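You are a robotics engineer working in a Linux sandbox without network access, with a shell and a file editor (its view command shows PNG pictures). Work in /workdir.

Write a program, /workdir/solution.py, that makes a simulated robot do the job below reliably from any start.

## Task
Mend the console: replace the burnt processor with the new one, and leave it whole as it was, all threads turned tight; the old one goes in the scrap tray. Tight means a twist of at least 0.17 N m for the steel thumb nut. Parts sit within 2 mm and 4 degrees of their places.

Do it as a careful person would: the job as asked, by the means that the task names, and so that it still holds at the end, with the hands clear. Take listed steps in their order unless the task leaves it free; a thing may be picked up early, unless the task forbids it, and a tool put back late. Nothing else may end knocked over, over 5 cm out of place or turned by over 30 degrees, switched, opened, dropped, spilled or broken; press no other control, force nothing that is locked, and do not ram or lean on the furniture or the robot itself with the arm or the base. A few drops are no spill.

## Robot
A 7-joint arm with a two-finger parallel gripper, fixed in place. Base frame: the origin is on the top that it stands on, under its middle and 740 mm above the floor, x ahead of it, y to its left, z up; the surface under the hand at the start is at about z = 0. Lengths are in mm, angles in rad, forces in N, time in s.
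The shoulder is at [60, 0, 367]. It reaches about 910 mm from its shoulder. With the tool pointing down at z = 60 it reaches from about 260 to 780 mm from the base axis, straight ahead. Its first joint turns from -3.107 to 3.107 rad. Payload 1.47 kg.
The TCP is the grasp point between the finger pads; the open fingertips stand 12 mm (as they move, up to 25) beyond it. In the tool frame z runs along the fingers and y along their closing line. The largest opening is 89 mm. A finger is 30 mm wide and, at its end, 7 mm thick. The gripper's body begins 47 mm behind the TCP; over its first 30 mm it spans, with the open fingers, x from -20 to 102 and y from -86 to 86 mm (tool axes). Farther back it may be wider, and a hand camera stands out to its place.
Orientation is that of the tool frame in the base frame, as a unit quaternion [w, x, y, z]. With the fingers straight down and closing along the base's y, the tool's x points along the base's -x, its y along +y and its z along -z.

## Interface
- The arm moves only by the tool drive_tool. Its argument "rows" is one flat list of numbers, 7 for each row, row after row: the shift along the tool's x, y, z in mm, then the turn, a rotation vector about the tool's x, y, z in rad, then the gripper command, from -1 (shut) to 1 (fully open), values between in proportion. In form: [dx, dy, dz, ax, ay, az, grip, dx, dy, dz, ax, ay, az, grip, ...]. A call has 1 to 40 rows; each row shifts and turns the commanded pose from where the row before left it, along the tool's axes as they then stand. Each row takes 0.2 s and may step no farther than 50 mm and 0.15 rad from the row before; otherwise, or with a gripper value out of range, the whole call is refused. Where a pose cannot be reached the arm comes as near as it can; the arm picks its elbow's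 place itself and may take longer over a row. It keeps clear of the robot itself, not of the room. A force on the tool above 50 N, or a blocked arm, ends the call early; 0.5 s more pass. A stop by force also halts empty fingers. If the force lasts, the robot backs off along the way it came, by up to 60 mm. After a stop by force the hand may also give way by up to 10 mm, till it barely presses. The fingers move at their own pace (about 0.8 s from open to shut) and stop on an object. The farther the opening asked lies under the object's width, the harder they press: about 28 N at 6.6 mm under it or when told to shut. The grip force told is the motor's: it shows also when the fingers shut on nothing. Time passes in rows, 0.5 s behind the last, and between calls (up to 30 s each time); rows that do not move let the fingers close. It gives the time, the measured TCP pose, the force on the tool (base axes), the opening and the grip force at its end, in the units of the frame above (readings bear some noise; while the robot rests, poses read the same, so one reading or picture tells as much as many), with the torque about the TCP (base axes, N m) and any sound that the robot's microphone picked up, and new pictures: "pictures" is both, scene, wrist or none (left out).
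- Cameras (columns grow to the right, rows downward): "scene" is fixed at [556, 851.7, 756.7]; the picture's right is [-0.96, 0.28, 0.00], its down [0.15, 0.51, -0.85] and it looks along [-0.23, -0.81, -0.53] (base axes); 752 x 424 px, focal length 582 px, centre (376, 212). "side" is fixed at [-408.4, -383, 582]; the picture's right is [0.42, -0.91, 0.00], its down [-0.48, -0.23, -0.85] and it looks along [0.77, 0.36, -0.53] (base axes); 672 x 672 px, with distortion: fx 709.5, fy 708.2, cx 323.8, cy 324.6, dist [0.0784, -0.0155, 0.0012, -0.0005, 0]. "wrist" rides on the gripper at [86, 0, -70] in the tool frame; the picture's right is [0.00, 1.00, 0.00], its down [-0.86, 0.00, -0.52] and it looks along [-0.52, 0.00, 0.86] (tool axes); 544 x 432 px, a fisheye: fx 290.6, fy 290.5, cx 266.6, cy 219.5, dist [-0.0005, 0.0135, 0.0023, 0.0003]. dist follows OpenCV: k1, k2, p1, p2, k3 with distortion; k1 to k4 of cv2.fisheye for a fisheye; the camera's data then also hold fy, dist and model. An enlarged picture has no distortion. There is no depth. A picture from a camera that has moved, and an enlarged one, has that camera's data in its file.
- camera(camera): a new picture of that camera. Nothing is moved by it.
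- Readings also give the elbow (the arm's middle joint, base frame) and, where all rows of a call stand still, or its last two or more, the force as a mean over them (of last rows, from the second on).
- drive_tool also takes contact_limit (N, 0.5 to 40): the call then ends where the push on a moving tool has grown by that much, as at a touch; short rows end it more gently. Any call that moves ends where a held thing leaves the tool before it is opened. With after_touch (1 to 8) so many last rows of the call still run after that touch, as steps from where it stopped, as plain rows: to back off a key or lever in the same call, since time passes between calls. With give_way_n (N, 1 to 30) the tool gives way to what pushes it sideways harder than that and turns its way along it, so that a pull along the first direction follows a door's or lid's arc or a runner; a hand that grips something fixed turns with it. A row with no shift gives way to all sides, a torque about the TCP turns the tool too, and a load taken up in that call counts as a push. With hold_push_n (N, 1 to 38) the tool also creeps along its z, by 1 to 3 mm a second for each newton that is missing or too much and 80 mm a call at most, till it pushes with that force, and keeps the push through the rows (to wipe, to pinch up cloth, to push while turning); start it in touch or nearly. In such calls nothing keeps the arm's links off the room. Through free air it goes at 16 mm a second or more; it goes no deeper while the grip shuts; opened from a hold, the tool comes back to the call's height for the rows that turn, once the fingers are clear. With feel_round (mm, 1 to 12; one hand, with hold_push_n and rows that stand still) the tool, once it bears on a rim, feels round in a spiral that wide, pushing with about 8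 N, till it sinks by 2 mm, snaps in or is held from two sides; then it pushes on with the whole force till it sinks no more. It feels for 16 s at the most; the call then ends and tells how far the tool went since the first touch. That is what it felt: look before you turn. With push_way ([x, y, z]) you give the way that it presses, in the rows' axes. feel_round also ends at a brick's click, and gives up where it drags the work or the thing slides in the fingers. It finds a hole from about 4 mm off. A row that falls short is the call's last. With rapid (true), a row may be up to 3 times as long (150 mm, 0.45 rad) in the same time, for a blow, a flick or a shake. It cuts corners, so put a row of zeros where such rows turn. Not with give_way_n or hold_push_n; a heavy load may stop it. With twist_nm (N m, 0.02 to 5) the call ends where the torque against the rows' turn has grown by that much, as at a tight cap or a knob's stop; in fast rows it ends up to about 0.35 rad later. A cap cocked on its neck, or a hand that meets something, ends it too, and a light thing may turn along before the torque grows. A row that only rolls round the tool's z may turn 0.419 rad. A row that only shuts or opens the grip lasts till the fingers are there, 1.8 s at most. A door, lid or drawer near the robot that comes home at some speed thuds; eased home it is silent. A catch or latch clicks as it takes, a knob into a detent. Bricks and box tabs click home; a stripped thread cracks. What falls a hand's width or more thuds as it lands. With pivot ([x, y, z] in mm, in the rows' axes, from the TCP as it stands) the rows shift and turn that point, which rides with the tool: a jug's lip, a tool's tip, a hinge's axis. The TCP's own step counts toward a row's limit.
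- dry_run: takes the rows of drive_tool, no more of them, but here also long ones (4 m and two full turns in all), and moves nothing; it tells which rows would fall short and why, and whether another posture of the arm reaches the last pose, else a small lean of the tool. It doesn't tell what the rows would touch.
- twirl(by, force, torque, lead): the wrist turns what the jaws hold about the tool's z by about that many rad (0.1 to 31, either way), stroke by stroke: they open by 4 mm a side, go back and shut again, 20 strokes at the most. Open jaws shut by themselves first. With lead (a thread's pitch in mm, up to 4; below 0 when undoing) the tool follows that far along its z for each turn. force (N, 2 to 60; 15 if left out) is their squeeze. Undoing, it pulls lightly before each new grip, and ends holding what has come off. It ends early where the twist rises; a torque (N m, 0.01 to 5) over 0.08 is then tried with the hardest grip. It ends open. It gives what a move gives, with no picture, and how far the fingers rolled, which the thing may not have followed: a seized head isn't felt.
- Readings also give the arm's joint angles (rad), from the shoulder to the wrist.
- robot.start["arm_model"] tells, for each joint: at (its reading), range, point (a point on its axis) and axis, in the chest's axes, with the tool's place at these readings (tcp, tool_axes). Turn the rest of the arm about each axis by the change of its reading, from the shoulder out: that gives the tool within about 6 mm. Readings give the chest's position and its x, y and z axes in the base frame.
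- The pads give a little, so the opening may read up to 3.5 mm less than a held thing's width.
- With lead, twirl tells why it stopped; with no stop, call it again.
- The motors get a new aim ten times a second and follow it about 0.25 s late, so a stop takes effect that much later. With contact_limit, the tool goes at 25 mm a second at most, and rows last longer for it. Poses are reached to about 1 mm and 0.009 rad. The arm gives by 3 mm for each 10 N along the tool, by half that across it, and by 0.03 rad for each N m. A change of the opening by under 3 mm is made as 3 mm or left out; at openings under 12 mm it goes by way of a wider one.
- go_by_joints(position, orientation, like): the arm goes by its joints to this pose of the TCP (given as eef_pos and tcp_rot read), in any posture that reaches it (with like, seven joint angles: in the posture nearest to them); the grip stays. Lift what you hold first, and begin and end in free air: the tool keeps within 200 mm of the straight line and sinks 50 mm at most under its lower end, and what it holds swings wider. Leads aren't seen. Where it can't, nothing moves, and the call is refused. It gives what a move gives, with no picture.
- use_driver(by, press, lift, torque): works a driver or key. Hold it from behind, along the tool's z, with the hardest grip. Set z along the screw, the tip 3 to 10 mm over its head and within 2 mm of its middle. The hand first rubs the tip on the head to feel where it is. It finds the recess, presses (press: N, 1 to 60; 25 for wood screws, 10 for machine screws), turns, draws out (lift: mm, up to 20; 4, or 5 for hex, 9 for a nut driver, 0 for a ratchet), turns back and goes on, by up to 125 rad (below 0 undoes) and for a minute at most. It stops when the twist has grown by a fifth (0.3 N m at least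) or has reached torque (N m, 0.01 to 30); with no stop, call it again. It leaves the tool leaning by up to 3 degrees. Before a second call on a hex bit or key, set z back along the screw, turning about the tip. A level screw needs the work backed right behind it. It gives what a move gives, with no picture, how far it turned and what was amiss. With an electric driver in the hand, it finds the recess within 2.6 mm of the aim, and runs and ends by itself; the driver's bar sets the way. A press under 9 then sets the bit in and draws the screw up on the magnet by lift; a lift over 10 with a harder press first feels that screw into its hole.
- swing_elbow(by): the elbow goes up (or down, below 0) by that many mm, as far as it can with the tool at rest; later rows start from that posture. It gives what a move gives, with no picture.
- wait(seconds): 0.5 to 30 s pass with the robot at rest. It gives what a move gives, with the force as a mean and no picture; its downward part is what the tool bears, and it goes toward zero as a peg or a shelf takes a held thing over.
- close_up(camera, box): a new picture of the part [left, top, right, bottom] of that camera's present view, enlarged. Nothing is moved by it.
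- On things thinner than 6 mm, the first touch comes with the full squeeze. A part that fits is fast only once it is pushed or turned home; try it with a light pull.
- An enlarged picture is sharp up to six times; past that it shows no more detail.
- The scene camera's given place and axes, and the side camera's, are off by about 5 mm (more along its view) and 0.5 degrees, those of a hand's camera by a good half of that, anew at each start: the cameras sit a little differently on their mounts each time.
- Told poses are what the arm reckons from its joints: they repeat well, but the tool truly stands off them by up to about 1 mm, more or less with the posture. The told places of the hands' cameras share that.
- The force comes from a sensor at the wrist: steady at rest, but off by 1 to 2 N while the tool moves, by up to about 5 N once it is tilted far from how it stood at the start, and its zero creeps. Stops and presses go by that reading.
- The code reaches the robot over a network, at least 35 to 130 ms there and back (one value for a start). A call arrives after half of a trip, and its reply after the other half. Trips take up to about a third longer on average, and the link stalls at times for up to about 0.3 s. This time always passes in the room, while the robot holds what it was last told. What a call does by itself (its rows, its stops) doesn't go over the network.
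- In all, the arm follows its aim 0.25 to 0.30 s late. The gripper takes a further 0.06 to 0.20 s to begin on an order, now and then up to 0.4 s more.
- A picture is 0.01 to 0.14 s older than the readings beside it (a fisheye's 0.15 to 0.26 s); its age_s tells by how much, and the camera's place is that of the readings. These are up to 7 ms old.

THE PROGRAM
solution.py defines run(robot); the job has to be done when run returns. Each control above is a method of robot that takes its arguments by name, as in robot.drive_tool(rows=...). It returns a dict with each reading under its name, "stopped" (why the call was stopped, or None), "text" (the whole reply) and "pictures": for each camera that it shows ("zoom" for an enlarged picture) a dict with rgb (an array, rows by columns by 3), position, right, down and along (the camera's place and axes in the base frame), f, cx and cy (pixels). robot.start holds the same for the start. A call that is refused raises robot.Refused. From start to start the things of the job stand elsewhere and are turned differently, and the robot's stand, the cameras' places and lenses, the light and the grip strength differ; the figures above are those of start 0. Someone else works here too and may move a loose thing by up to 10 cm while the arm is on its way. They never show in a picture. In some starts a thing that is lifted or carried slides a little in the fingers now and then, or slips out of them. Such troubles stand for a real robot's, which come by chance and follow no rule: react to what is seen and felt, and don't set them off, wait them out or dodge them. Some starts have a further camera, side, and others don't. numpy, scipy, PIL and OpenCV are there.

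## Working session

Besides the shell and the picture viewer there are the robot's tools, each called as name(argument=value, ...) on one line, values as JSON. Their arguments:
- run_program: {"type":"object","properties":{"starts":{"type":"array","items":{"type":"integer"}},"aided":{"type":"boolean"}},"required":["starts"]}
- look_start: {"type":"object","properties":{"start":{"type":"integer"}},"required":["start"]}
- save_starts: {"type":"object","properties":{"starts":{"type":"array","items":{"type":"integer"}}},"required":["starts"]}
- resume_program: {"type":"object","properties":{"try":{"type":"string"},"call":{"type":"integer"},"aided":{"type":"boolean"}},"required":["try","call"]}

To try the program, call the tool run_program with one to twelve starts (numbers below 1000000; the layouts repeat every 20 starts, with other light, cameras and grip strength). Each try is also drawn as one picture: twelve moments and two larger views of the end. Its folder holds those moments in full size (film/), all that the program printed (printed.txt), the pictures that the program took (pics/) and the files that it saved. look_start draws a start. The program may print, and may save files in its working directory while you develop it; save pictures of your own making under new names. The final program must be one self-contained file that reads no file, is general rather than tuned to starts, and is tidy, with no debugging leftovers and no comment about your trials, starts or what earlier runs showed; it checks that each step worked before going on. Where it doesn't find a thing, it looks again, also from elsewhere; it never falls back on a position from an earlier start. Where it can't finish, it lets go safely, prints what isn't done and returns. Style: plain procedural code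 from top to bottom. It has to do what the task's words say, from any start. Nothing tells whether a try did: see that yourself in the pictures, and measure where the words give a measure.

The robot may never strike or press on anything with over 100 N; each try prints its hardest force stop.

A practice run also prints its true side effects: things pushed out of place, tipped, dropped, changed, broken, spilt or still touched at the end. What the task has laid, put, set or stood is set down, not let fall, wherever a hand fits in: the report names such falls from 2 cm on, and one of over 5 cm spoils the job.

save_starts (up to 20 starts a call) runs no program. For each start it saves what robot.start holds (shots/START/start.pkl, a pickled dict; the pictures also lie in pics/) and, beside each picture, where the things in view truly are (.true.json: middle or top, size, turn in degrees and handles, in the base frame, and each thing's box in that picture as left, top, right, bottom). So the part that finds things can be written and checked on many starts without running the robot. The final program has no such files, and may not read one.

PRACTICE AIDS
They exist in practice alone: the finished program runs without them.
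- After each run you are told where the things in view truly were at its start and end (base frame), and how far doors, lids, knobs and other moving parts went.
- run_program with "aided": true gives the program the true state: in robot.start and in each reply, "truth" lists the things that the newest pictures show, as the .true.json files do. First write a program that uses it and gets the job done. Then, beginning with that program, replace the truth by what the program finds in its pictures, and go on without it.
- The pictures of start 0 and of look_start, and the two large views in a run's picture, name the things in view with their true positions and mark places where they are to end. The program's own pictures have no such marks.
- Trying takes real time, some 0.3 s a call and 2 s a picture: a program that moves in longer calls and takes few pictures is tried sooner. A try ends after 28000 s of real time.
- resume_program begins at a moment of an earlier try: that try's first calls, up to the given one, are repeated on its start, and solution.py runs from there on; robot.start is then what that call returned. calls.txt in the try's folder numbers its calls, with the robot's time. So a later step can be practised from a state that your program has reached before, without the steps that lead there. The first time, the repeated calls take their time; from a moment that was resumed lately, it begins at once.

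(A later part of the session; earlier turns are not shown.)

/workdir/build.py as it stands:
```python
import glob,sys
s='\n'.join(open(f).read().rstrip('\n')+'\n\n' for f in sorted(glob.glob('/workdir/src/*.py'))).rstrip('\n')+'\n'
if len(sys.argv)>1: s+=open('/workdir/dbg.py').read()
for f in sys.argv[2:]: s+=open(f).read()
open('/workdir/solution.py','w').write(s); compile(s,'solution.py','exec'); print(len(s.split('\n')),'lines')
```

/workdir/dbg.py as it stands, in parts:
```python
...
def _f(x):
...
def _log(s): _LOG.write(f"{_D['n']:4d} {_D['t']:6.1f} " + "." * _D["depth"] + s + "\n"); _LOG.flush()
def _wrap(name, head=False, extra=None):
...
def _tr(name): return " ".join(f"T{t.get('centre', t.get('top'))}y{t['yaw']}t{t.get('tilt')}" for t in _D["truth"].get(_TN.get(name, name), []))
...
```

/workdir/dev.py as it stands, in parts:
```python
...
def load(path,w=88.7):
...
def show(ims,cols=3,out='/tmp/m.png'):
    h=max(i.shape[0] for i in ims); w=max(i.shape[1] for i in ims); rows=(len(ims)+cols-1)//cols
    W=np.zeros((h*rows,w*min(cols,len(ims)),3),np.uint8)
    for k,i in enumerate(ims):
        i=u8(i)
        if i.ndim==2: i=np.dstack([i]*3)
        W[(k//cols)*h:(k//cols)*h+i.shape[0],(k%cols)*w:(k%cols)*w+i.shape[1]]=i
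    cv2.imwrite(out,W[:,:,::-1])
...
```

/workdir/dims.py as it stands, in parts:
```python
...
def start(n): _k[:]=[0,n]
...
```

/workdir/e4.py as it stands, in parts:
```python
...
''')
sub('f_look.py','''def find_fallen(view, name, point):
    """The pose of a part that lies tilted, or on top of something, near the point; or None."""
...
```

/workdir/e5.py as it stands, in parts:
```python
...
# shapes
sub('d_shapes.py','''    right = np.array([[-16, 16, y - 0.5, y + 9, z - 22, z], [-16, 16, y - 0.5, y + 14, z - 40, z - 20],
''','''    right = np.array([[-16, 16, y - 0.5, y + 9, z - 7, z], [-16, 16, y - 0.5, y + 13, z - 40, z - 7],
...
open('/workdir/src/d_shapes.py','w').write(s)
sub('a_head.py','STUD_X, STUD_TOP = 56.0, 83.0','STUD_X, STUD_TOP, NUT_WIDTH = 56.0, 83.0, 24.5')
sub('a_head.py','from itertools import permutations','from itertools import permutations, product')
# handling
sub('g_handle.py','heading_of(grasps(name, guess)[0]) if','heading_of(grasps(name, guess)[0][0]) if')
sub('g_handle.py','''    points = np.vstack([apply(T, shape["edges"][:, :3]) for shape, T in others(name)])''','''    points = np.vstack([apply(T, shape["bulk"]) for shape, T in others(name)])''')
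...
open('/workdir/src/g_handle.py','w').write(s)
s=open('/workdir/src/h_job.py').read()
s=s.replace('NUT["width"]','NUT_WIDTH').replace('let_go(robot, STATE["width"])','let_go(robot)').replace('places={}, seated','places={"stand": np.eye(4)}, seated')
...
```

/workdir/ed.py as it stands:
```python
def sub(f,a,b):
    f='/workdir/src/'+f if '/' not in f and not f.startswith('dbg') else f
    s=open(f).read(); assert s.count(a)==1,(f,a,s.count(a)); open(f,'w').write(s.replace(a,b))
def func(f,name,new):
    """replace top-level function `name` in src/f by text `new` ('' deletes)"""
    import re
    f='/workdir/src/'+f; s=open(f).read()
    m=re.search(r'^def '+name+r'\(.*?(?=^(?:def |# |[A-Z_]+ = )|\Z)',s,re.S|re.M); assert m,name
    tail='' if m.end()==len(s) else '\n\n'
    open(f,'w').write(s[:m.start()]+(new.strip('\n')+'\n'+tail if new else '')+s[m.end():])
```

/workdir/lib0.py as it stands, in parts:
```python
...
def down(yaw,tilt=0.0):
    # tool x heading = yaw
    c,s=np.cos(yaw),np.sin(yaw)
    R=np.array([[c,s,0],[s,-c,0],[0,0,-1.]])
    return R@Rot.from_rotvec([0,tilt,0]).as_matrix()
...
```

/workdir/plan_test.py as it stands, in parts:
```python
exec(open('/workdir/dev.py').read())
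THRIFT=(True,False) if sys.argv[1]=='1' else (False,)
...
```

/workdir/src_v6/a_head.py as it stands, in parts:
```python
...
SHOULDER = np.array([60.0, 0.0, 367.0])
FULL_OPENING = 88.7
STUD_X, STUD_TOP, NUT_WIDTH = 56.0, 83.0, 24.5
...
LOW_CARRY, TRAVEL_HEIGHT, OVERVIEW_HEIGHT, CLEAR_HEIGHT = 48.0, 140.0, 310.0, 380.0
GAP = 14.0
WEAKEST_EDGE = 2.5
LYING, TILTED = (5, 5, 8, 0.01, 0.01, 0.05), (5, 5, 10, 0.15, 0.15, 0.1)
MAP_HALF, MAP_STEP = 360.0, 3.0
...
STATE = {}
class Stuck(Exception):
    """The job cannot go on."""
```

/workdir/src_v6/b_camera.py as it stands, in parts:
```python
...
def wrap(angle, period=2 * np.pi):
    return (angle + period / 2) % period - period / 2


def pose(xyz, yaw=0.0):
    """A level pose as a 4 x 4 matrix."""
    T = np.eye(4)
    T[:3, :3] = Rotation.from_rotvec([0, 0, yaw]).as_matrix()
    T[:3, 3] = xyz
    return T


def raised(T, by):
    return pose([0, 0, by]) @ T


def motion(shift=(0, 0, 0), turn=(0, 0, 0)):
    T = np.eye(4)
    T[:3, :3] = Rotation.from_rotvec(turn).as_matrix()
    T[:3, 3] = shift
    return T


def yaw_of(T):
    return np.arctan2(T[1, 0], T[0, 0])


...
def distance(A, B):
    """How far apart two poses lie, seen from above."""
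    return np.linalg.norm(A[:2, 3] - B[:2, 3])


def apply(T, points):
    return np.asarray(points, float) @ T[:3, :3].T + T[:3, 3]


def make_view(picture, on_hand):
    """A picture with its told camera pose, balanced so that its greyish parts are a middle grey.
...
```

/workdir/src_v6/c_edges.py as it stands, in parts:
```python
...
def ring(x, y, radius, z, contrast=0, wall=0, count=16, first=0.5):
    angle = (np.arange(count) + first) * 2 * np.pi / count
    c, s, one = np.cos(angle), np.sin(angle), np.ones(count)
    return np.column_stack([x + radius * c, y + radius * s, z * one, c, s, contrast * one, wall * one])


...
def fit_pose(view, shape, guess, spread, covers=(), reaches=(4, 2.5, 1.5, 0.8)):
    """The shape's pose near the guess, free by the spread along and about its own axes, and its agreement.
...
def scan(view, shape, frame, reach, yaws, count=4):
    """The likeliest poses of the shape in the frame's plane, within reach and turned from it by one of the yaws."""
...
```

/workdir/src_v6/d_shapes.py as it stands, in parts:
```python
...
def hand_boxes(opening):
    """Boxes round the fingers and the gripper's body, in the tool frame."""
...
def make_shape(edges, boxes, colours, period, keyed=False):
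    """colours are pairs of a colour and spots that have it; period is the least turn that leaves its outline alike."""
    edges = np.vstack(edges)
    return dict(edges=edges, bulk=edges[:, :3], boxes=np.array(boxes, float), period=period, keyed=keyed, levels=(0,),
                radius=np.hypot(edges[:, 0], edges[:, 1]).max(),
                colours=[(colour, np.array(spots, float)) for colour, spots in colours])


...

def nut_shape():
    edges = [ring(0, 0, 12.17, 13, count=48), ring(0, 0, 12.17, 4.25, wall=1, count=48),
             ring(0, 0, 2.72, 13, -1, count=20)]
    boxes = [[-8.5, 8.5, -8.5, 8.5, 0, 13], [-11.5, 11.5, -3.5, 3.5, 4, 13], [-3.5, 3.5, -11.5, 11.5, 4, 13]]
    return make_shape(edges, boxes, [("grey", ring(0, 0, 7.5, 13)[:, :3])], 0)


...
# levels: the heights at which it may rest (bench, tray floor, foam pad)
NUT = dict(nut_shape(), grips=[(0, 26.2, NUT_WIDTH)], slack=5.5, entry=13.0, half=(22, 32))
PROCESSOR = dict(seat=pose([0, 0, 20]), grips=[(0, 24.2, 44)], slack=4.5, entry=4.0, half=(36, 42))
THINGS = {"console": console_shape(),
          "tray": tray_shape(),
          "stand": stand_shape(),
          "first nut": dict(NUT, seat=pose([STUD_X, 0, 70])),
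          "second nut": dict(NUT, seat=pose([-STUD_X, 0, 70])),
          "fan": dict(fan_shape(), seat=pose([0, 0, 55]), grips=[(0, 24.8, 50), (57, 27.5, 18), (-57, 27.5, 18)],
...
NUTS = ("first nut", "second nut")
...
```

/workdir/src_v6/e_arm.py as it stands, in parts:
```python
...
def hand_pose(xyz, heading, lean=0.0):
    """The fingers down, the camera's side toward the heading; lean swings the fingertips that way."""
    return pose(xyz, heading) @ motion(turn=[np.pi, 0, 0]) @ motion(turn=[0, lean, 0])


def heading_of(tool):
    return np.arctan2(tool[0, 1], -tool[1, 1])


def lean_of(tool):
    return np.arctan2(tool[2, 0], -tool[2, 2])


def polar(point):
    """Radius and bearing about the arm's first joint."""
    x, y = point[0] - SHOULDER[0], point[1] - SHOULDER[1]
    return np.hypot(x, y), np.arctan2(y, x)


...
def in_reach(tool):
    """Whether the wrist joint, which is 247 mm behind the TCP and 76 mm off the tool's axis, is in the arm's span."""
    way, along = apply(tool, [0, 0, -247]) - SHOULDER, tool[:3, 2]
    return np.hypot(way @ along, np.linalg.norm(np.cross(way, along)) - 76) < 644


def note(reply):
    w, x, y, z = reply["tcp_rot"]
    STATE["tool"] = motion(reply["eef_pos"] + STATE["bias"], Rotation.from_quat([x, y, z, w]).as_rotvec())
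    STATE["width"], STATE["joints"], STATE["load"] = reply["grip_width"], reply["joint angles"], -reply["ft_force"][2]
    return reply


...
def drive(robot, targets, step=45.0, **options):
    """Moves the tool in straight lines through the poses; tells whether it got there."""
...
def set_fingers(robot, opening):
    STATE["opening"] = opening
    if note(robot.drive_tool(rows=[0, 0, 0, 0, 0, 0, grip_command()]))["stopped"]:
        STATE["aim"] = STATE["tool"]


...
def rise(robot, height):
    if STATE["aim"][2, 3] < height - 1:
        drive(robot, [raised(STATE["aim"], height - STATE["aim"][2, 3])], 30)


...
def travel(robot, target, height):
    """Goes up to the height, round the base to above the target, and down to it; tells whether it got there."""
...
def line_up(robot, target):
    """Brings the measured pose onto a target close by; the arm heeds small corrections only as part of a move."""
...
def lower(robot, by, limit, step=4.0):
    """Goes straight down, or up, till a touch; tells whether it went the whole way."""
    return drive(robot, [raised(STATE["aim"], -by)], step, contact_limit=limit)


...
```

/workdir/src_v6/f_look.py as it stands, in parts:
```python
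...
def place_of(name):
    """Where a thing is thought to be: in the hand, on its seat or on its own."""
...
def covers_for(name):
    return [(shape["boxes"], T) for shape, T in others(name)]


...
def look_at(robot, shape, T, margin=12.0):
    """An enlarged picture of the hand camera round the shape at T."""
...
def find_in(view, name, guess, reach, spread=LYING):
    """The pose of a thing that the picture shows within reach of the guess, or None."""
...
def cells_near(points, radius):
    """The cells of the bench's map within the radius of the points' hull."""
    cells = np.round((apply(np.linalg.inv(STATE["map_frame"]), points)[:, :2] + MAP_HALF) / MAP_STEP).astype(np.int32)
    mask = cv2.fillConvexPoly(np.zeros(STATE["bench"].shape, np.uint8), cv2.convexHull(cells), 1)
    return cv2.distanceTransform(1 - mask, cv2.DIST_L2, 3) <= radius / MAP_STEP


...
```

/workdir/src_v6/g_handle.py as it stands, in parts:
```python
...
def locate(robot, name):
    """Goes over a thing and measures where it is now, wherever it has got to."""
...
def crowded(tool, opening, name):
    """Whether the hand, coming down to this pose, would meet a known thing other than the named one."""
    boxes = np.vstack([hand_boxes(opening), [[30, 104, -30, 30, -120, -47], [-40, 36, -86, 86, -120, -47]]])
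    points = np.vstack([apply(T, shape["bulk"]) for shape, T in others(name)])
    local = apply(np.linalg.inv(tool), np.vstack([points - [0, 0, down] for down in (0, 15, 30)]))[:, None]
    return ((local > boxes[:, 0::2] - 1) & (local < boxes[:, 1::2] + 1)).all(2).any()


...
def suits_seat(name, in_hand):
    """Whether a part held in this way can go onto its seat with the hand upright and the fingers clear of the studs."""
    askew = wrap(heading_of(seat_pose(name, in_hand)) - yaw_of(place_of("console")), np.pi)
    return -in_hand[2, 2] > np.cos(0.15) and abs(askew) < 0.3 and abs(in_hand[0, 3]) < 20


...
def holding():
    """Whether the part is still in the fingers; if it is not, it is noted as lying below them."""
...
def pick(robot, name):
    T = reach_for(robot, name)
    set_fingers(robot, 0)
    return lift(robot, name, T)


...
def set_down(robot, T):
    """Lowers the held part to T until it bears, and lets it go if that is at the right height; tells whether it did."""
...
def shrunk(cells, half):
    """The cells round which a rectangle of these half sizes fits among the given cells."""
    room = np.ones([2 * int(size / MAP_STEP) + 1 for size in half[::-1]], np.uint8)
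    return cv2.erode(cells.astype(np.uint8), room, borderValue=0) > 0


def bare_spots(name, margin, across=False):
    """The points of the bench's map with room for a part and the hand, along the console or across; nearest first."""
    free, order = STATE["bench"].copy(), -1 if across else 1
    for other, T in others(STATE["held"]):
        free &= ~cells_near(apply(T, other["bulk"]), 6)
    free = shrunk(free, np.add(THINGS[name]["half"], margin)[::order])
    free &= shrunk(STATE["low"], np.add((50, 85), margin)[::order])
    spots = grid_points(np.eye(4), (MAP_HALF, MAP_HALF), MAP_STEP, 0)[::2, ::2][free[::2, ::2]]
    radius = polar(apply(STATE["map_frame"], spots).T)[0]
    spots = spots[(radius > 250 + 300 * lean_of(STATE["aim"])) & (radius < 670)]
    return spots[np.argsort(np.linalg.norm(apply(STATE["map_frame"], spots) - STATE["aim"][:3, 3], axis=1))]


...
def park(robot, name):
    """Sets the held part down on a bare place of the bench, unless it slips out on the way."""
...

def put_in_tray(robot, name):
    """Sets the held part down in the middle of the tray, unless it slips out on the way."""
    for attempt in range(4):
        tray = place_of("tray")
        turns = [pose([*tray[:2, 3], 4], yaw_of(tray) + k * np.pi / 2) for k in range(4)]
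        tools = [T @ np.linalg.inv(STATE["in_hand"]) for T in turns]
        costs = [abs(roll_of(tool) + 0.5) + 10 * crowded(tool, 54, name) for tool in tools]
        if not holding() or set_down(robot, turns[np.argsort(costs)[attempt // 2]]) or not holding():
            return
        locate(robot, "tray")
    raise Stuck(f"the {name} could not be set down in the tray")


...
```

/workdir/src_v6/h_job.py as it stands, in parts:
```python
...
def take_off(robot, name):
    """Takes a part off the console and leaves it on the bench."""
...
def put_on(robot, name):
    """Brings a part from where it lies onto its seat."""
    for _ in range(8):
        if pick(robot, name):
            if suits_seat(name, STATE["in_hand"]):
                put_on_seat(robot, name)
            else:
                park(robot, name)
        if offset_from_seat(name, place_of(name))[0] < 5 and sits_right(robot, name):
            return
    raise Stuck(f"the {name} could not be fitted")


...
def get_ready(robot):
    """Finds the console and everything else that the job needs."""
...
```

View /tmp/m.png

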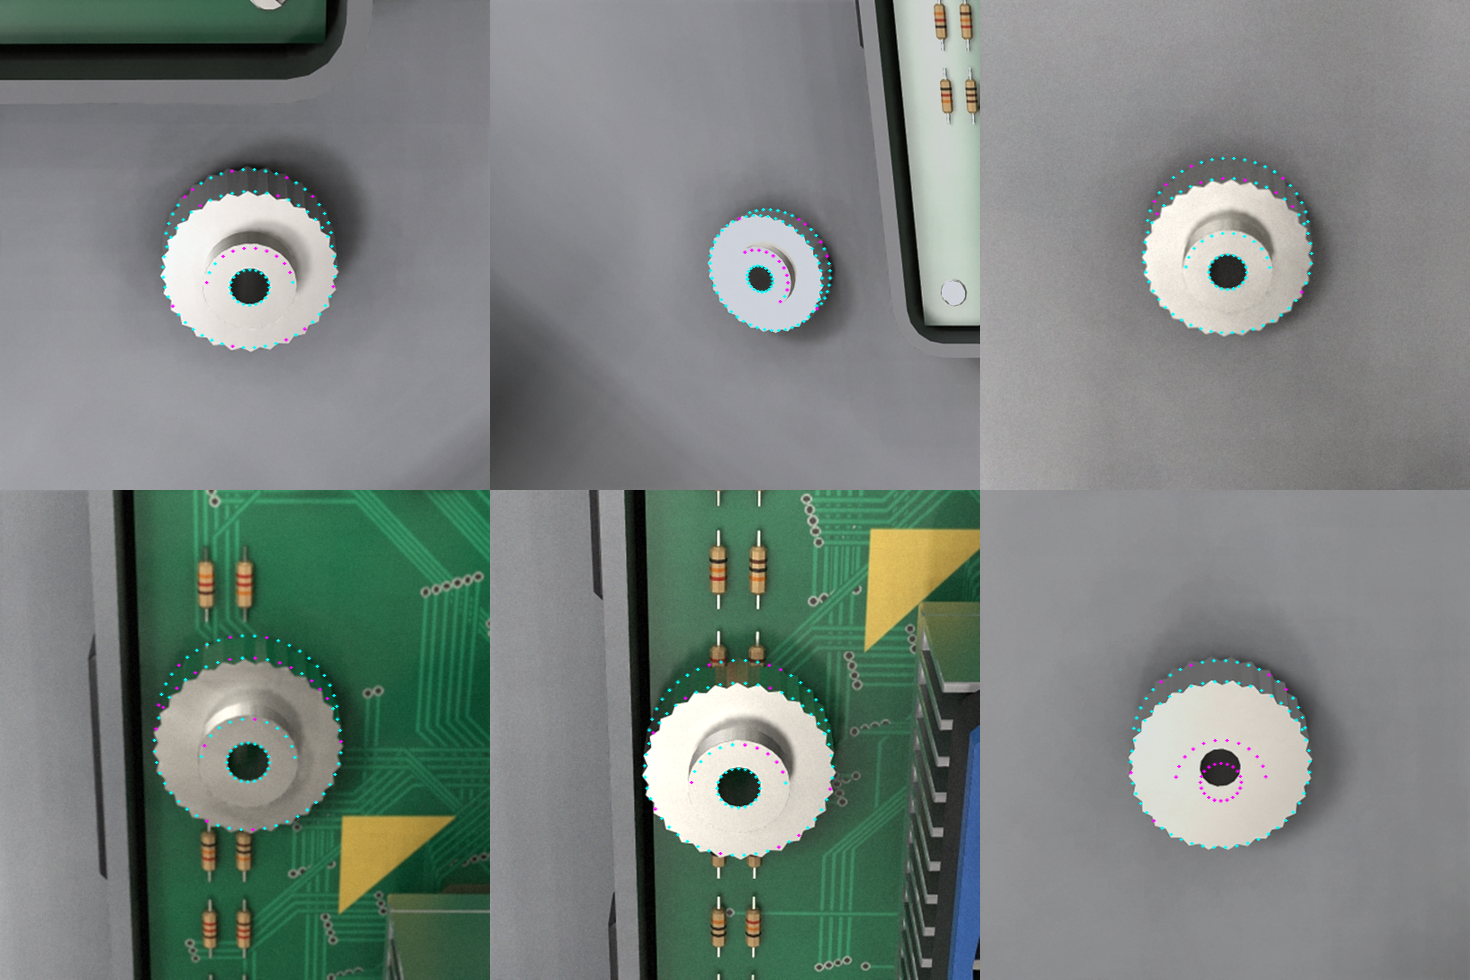

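```bash
cd /workdir && python3 - <<'E'
import sys; sys.path.insert(0,'/workdir')
from ed import *
func('d_shapes.py','nut_shape','''
def nut_shape(upturned):
    """The knurled rim is over the hub, or under it where the nut lies upside down."""
    low, high = (0, 8.6) if upturned else (4.25, 13)
    edges = [ring(0, 0, 12.17, high, count=48), ring(0, 0, 12.17, low, wall=1, count=48),
             ring(0, 0, 2.72, 13, -1, count=20), *[ring(0, 0, 6.4, 13, wall=1, count=24)] * upturned]
    boxes = [[-8.5, 8.5, -8.5, 8.5, 0, high], [-11.5, 11.5, -3.5, 3.5, low, high], [-3.5, 3.5, -11.5, 11.5, low, high]]
    return dict(make_shape(edges, boxes, [("grey", ring(0, 0, 7.5, 13)[:, :3])], 0), upturned=upturned)
''')
sub('d_shapes.py','NUT = dict(nut_shape(), grips','UPRIGHT_NUT, UPTURNED_NUT = nut_shape(False), nut_shape(True)\nNUT = dict(UPRIGHT_NUT, grips')
sub('a_head.py','GAP = 14.0\n','GAP = 14.0\nTIPPING_LEANS = (1.05, -0.45)\n')
func('f_look.py','sight','''
def side_up(view, name, guess, reach):
    """The shape, upright or upturned, that a nut within reach of the guess shows."""
    guesses = [guess, *scan(view, UPRIGHT_NUT, guess, reach, [0], 2)]
    upright, upturned = (max(fit_pose(view, shape, T, LYING, covers_for(name))[1] for T in guesses)
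                         for shape in (UPRIGHT_NUT, UPTURNED_NUT))
    return UPTURNED_NUT if upturned > max(upright, 0.72) else UPRIGHT_NUT


def sight(robot, name, guess, reach, spread=LYING):
    """Looks from where the hand is for a thing within reach of the guess; gives its pose or None."""
    view = look_at(robot, THINGS[name], guess, reach)
    if name in NUTS:
        THINGS[name].update(side_up(view, name, guess, reach))
    return find_in(view, name, guess, reach, spread)
''')
sub('g_handle.py','''    boxes = np.vstack([hand_boxes(opening), [[30, 104, -30, 30, -120, -47], [-40, 36, -86, 86, -120, -47]]])
''','''    camera_and_wrist = [[30, 104, -30, 30, -120, -47], [-50, 50, -50, 50, -200, -120], [-120, 50, -65, 65, -295, -200]]
    boxes = np.vstack([hand_boxes(opening), [[-40, 36, -86, 86, -120, -47]], camera_and_wrist])
''')
sub('g_handle.py','''def put_in_tray(robot, name):''','''def tipping_place(name):
    """A place on the bench, turned to the hand's heading, where the hand has room to lean far over; or None."""
    low = shrunk(STATE["low"], (MAP_STEP, MAP_STEP))
    for spot, turn in product(apply(STATE["map_frame"], bare_spots(name, 7)[::7]), (0, 0.5, -0.5, 1, -1, 1.5, -1.5)):
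        T = pose(spot, polar(spot)[1] + turn)
        swept = apply(T, [(x, side * y, 0) for x, y in ((-300, 65), (-50, 86), (115, 30)) for side in (1, -1)])
        tools = [T @ hand_pose([0, 0, 28], 0, lean) for lean in TIPPING_LEANS]
        if polar(apply(T, [-250, 0, 0]))[0] > 230 and low[cells_near(swept, 0)].all():
            if all(in_reach(tool) and not crowded(tool, NUT_WIDTH + GAP, name) for tool in tools):
                return T
    return None


def tip_nut(robot, middle):
    """Takes a nut by its rim, whose middle is given, with the hand leaning, and sets it down a quarter turn on."""
    taking, leaving = (middle @ hand_pose([0, 0, 0], 0, lean) @ motion([13, 0, -21.5]) for lean in TIPPING_LEANS)
    travel(robot, raised(taking, TRAVEL_HEIGHT - taking[2, 3]), TRAVEL_HEIGHT)
    if drive(robot, [raised(taking, 30)], 5, contact_limit=5):
        line_up(robot, raised(taking, 30))
        lower(robot, STATE["tool"][2, 3] - taking[2, 3], 3, 2)
        set_fingers(robot, 0)
        if drive(robot, [raised(STATE["aim"], 20), raised(leaving, 20)], 10):
            lower(robot, 26, 3, 2)
        set_fingers(robot, NUT_WIDTH + 9)
    rise(robot, TRAVEL_HEIGHT)


def turn_over(robot, name):
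    """Sets down a nut that is held upside down, and tips it onto its rim and on onto its hub."""
    T = tipping_place(name)
    if T is None:
        raise Stuck(f"there was no room to turn the {name} over")
    STATE["bench"] &= ~cells_near(T[None, :3, 3], 20)
    if set_down(robot, T @ pose([0, 0, 0], yaw_of(place_of(name)) - heading_of(STATE["tool"]))):
        lying = locate(robot, name)
        if distance(lying, T) < 10:
            for height in (4.3, NUT_WIDTH / 2):
                tip_nut(robot, pose([*lying[:2, 3], height], yaw_of(T)))
    elif holding():
        park(robot, name)


def put_in_tray(robot, name):''')
sub('h_job.py','''            if suits_seat(name, STATE["in_hand"]):
                put_on_seat''','''            if name in NUTS and THINGS[name]["upturned"]:
                turn_over(robot, name)
            elif suits_seat(name, STATE["in_hand"]):
                put_on_seat''')
E
awk 'length>120{print FILENAME": "FNR}' src/*.py
cat > tip_test.py <<'E'
exec(open('/workdir/dev.py').read())
ims=[]; seen={}
for f in sorted(glob.glob('/workdir/runs/02[0347]*/end.pkl'))[::-1]:
    s=int(f.split('start')[1].split('/')[0])
    if seen.get(s%20,0)>=int(sys.argv[1]): continue
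    S=pickle.load(open(f,'rb'))
    if len(S['seated'])<5: continue
    seen[s%20]=seen.get(s%20,0)+1
    STATE.update(S); F=STATE['map_frame']
    STATE['places']['stand']=np.eye(4)
    STATE['low']=np.any([STATE['low'],cells_near(THINGS['stand']['edges'][:, :3], 45)],0)
    name='second nut'; STATE['seated'].discard(name); STATE['held']=name
    STATE['in_hand']=motion([0,0,26],[np.pi,0,0]); STATE['aim']=STATE['tool']=F@hand_pose([0,120,130],0)
    im=np.dstack([STATE['bench']*100+STATE['low']*100]*3).astype(np.uint8)
    t=time.time(); T=tipping_place(name)
    print(s%20,s, None if T is None else (np.round(T[:2,3]), round(polar(T[:3,3])[0]), round(wrap(yaw_of(T)-polar(T[:3,3])[1]),1)), f"{time.time()-t:.1f}s",flush=True)
    if T is not None: im[cells_near(apply(T,[(-300,0,0),(115,0,0)]),3)]=(255,0,0); im[cells_near(T[None,:3,3],12)]=(255,255,0)
    im[cells_near(SHOULDER[None],20)]=(0,0,255)
    cv2.putText(im:=im[::-1].copy(),str(s%20),(5,20),0,.6,(0,255,0)); ims.append(im)
show(ims[:20],5)
E
python3 tip_test.py 1
```

```text
16 176 (array([480.,  76.]), 427, np.float64(-1.0)) 0.6s
12 172 (array([ 543., -198.]), 522, np.float64(0.0)) 0.0s
9 169 (array([569., 313.]), 597, np.float64(0.0)) 0.1s
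6 166 (array([561., 306.]), 587, np.float64(0.0)) 0.1s
5 165 (array([427.,   2.]), 367, np.float64(-1.0)) 0.1s
3 163 (array([471.,  20.]), 412, np.float64(-1.0)) 0.5s
18 158 None 0.4s
17 157 (array([503.,  54.]), 446, np.float64(-1.0)) 0.7s
11 151 (array([470.,  12.]), 411, np.float64(-1.0)) 0.5s
8 148 None 0.3s
0 140 (array([423.,  -1.]), 363, np.float64(-1.0)) 0.1s
2 162 (array([143., 418.]), 427, np.float64(1.0)) 0.4s
1 161 (array([ 536., -180.]), 509, np.float64(0.0)) 0.1s
19 159 (array([429.,  81.]), 377, np.float64(-1.0)) 0.3s
15 155 (array([465., 262.]), 483, np.float64(1.0)) 0.1s
14 154 (array([498., 235.]), 497, np.float64(0.0)) 0.1s
13 153 (array([423.,  72.]), 370, np.float64(-1.0)) 0.4s
10 150 (array([ 537., -184.]), 512, np.float64(0.0)) 0.1s
7 147 (array([151., 438.]), 447, np.float64(0.5)) 0.2s
4 144 (array([498., 226.]), 493, np.float64(0.0)) 0.1s
```

View /tmp/m.png

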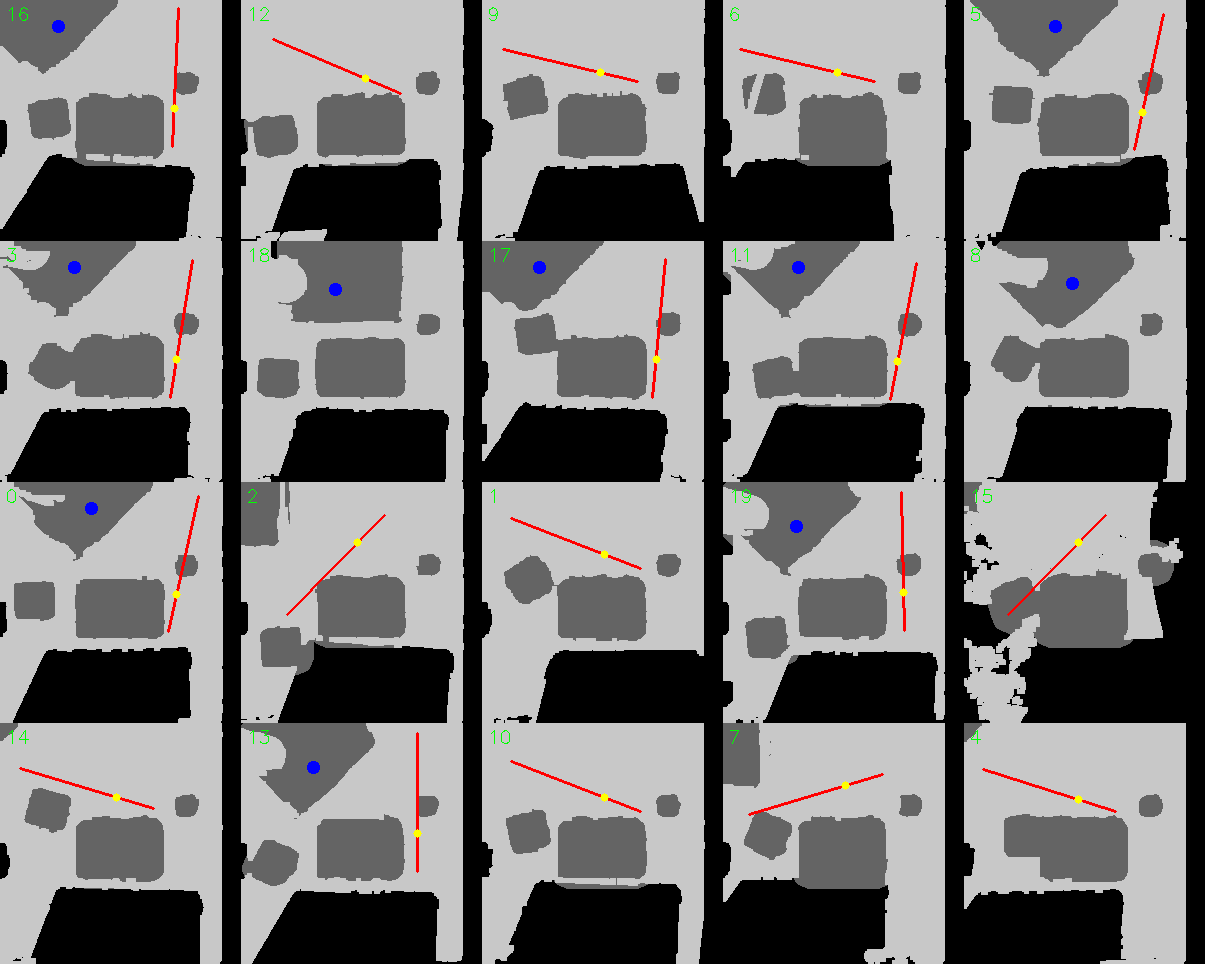

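```bash
cd /workdir && cat > x_tip.py <<'E'

_tn = tip_nut
def tip_nut(robot, middle):
    _log(f"> tip {_f(middle)}")
    _tn(robot, middle)
    robot.wait(seconds=1.0); robot.camera(camera="wrist")
    _log(f"TIPPED j{np.round(STATE['joints'],1).tolist()} {_tr('first nut')}")
_sf = set_fingers
def set_fingers(robot, opening):
    _sf(robot, opening)
    if abs(lean_of(STATE["tool"])) > 0.3: _log(f"  fingers {opening} w{STATE['width']} {_f(STATE['tool'])} F{_D['F']} j{np.round(STATE['joints'],1).tolist()}"); robot.camera(camera="scene")
_wrap("turn_over", True); _wrap("tipping_place")
def _run(robot):
    STATE["bias"] = np.zeros(3)
    note(robot.start)
    lens = make_view(robot.start["pictures"]["wrist"], True)
    STATE.update(aim=STATE["tool"], opening=FULL_OPENING, lens=lens, mount=np.linalg.inv(STATE["tool"]) @ lens["told"],
                 mount_error=np.eye(4), places={"stand": np.eye(4)}, seated=set(), held=None)
    name = "first nut"
    get_ready(robot); take_off(robot, name)
    for k in range(6):
        bench = STATE["bench"].copy()
        if pick(robot, name):
            if THINGS[name]["upturned"]:
                _log("REAL"); turn_over(robot, name)
            else:
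                _log("SETUP"); T = tipping_place(name)
                set_down(robot, T @ pose([0, 0, 0], yaw_of(place_of(name)) - heading_of(STATE["tool"])))
                lying = locate(robot, name)
                for height in (8.6, 12.2): tip_nut(robot, pose([*lying[:2, 3], height], yaw_of(T)))
        if k % 2 == 0: STATE["bench"] = bench
E
python3 build.py debug x_tip.py
```

```text
1613 lines
```

run_program(starts=[140,141,142,146], aided=true)

```text
start 140: the program ran to its end; ended at 506 s after 331 calls; force stops 0; side effects: none; picture: runs/028_start140/film.png
truly, at the start (base frame, mm): new processor middle [380.0, 86.0, 15.0], turned -135.0 degrees; heat sink middle [321.0, -137.0, 47.0], turned -135.0 degrees; cooling fan middle [321.0, -137.0, 62.0], turned -135.0 degrees; steel thumb nut middle [361.0, -98.0, 76.0], turned -135.0 degrees; steel thumb nut middle [281.0, -177.0, 76.0], turned -135.0 degrees; scrap tray top [137.0, -309.0, 4.0], turned 47.0 degrees; open console middle [331.0, -147.0, 42.0], turned -135.0 degrees; red plug middle [614.0, 94.0, 6.0], turned 45.0 degrees; leaflet middle [489.0, -317.0, 133.0], turned -133.0 degrees; red patch lead middle [549.0, 183.0, 3.0]; red plug middle [639.0, 118.0, 6.0], turned 45.0 degrees
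truly, at the end (base frame, mm): new processor middle [380.0, 86.0, 15.0], turned -135.0 degrees; heat sink middle [321.0, -137.0, 48.0], turned -134.0 degrees; cooling fan middle [321.0, -137.0, 63.0], turned -134.0 degrees; steel thumb nut middle [457.0, 12.0, 12.0], turned -147.0 degrees; steel thumb nut middle [281.0, -177.0, 76.0], turned -135.0 degrees; scrap tray top [137.0, -309.0, 4.0], turned 47.0 degrees; open console middle [331.0, -147.0, 42.0], turned -135.0 degrees; leaflet middle [489.0, -317.0, 133.0], turned -133.0 degrees; scrap tray middle [137.0, -309.0, 11.0], turned -133.0 degrees; memory card middle [97.0, -424.0, 37.0], turned -135.0 degrees; red plug middle [614.0, 94.0, 6.0], turned 45.0 degrees
e)
  File "solution.py", line 1531, in w
    try: r = fn(*a, **k)
             ~~^^^^^^^^^
  File "solution.py", line 1031, in reach_for
    T = locate(robot, name)
  File "solution.py", line 1531, in w
    try: r = fn(*a, **k)
             ~~^^^^^^^^^
  File "solution.py", line 962, in locate
    found = search(robot, name) if T is None else T
            ~~~~~~^^^^^^^^^^^^^
  File "solution.py", line 1531, in w
    try: r = fn(*a, **k)
             ~~^^^^^^^^^
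  File "solution.py", line 877, in search
    raise Stuck(f"the {name} was not found")
<run_path>.Stuck: the first nut was not found

t 506.1 calls 331

start 141: the program ran to its end; ended at 845 s after 506 calls; force stops 0; side effects: none; picture: runs/028_start141/film.png
truly, at the start (base frame, mm): new processor middle [730.0, -208.0, 15.0], turned -180.0 degrees; heat sink middle [530.0, -324.0, 47.0], turned 180.0 degrees; cooling fan middle [530.0, -324.0, 62.0], turned -180.0 degrees; steel thumb nut middle [586.0, -324.0, 76.0], turned -180.0 degrees; steel thumb nut middle [474.0, -324.0, 76.0], turned -180.0 degrees; scrap tray top [315.0, -254.0, 4.0], turned 32.0 degrees; memory card middle [169.0, -368.0, 37.0], turned -180.0 degrees; sound card middle [124.0, -368.0, 37.0], turned -180.0 degrees; processor card middle [79.0, -368.0, 37.0], turned -180.0 degrees; leaflet middle [-110.0, -577.0, 133.0], turned 180.0 degrees; video card middle [89.0, -238.0, 37.0], turned -180.0 degrees; scrap tray middle [315.0, -254.0, 11.0], turned -148.0 degrees; guide comb middle [-100.0, -253.0, 18.0], turned -180.0 degrees
truly, at the end (base frame, mm): 
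t 845.2 calls 506

start 142: the program ran to its end; ended at 883 s after 541 calls; force stops 0; side effects: none; picture: runs/028_start142/film.png
truly, at the start (base frame, mm): new processor middle [208.0, 630.0, 15.0], turned -90.0 degrees; heat sink middle [324.0, 430.0, 47.0], turned -90.0 degrees; cooling fan middle [324.0, 430.0, 62.0], turned -90.0 degrees; steel thumb nut middle [324.0, 486.0, 76.0], turned -90.0 degrees; steel thumb nut middle [324.0, 374.0, 76.0], turned -90.0 degrees; scrap tray top [452.0, 194.0, 4.0], turned 92.0 degrees; open console middle [338.0, 430.0, 42.0], turned -90.0 degrees; scrap tray middle [452.0, 194.0, 11.0], turned -88.0 degrees; memory card middle [368.0, 69.0, 37.0], turned -90.0 degrees; leaflet middle [553.0, 476.0, 133.0], turned -95.0 degrees
truly, at the end (base frame, mm): new processor middle [208.0, 630.0, 15.0], turned -90.0 degrees; heat sink middle [324.0, 430.0, 48.0], turned -89.0 degrees; cooling fan middle [324.0, 430.0, 63.0], turned -89.0 degrees; steel thumb nut middle [114.0, 627.0, 12.0], turned 25.0 degrees; steel thumb nut middle [324.0, 374.0, 76.0], turned -90.0 degrees; scrap tray top [452.0, 194.0, 4.0], turned 92.0 degrees; red patch lead middle [258.0, 818.0, 3.0]; open console middle [338.0, 430.0, 42.0], turned -90.0 degrees; red plug middle [368.0, 801.0, 6.0], turned 90.0 degrees
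t 882.6 calls 541

start 146: the program ran to its end; ended at 947 s after 594 calls; force stops 0; side effects: none; picture: runs/028_start146/film.png
truly, at the start (base frame, mm): new processor middle [734.0, 440.0, 15.0], turned -135.0 degrees; heat sink middle [675.0, 216.0, 47.0], turned -135.0 degrees; cooling fan middle [675.0, 216.0, 62.0], turned -135.0 degrees; steel thumb nut middle [714.0, 256.0, 76.0], turned -135.0 degrees; steel thumb nut middle [635.0, 177.0, 76.0], turned -135.0 degrees; scrap tray top [453.0, 108.0, 4.0], turned 49.0 degrees; scrap tray middle [453.0, 108.0, 11.0], turned -131.0 degrees; video card middle [302.0, -35.0, 37.0], turned -135.0 degrees; memory card middle [450.0, -70.0, 37.0], turned -135.0 degrees
truly, at the end (base frame, mm): new processor middle [734.0, 440.0, 15.0], turned -135.0 degrees; heat sink middle [674.0, 216.0, 48.0], turned -135.0 degrees; cooling fan middle [674.0, 216.0, 63.0], turned -135.0 degrees; steel thumb nut middle [450.0, 289.0, 12.0], turned 9.0 degrees; steel thumb nut middle [635.0, 177.0, 76.0], turned -135.0 degrees; scrap tray top [453.0, 108.0, 4.0], turned 49.0 degrees; open console middle [684.0, 206.0, 42.0], turned -135.0 degrees; leaflet middle [773.0, 9.0, 133.0], turned -133.0 degrees; scrap tray middle [453.0, 108.0, 11.0], turned -131.0 degrees; memory card middle [450.0, -70.0, 37.0], turned -135.0 degrees; red plug middle [968.0, 447.0, 6.0], turned 45.0 degrees
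e)
  File "solution.py", line 1531, in w
    try: r = fn(*a, **k)
             ~~^^^^^^^^^
  File "solution.py", line 1031, in reach_for
    T = locate(robot, name)
  File "solution.py", line 1531, in w
    try: r = fn(*a, **k)
             ~~^^^^^^^^^
  File "solution.py", line 962, in locate
    found = search(robot, name) if T is None else T
            ~~~~~~^^^^^^^^^^^^^
  File "solution.py", line 1531, in w
    try: r = fn(*a, **k)
             ~~^^^^^^^^^
  File "solution.py", line 877, in search
    raise Stuck(f"the {name} was not found")
<run_path>.Stuck: the first nut was not found

t 946.7 calls 594
```

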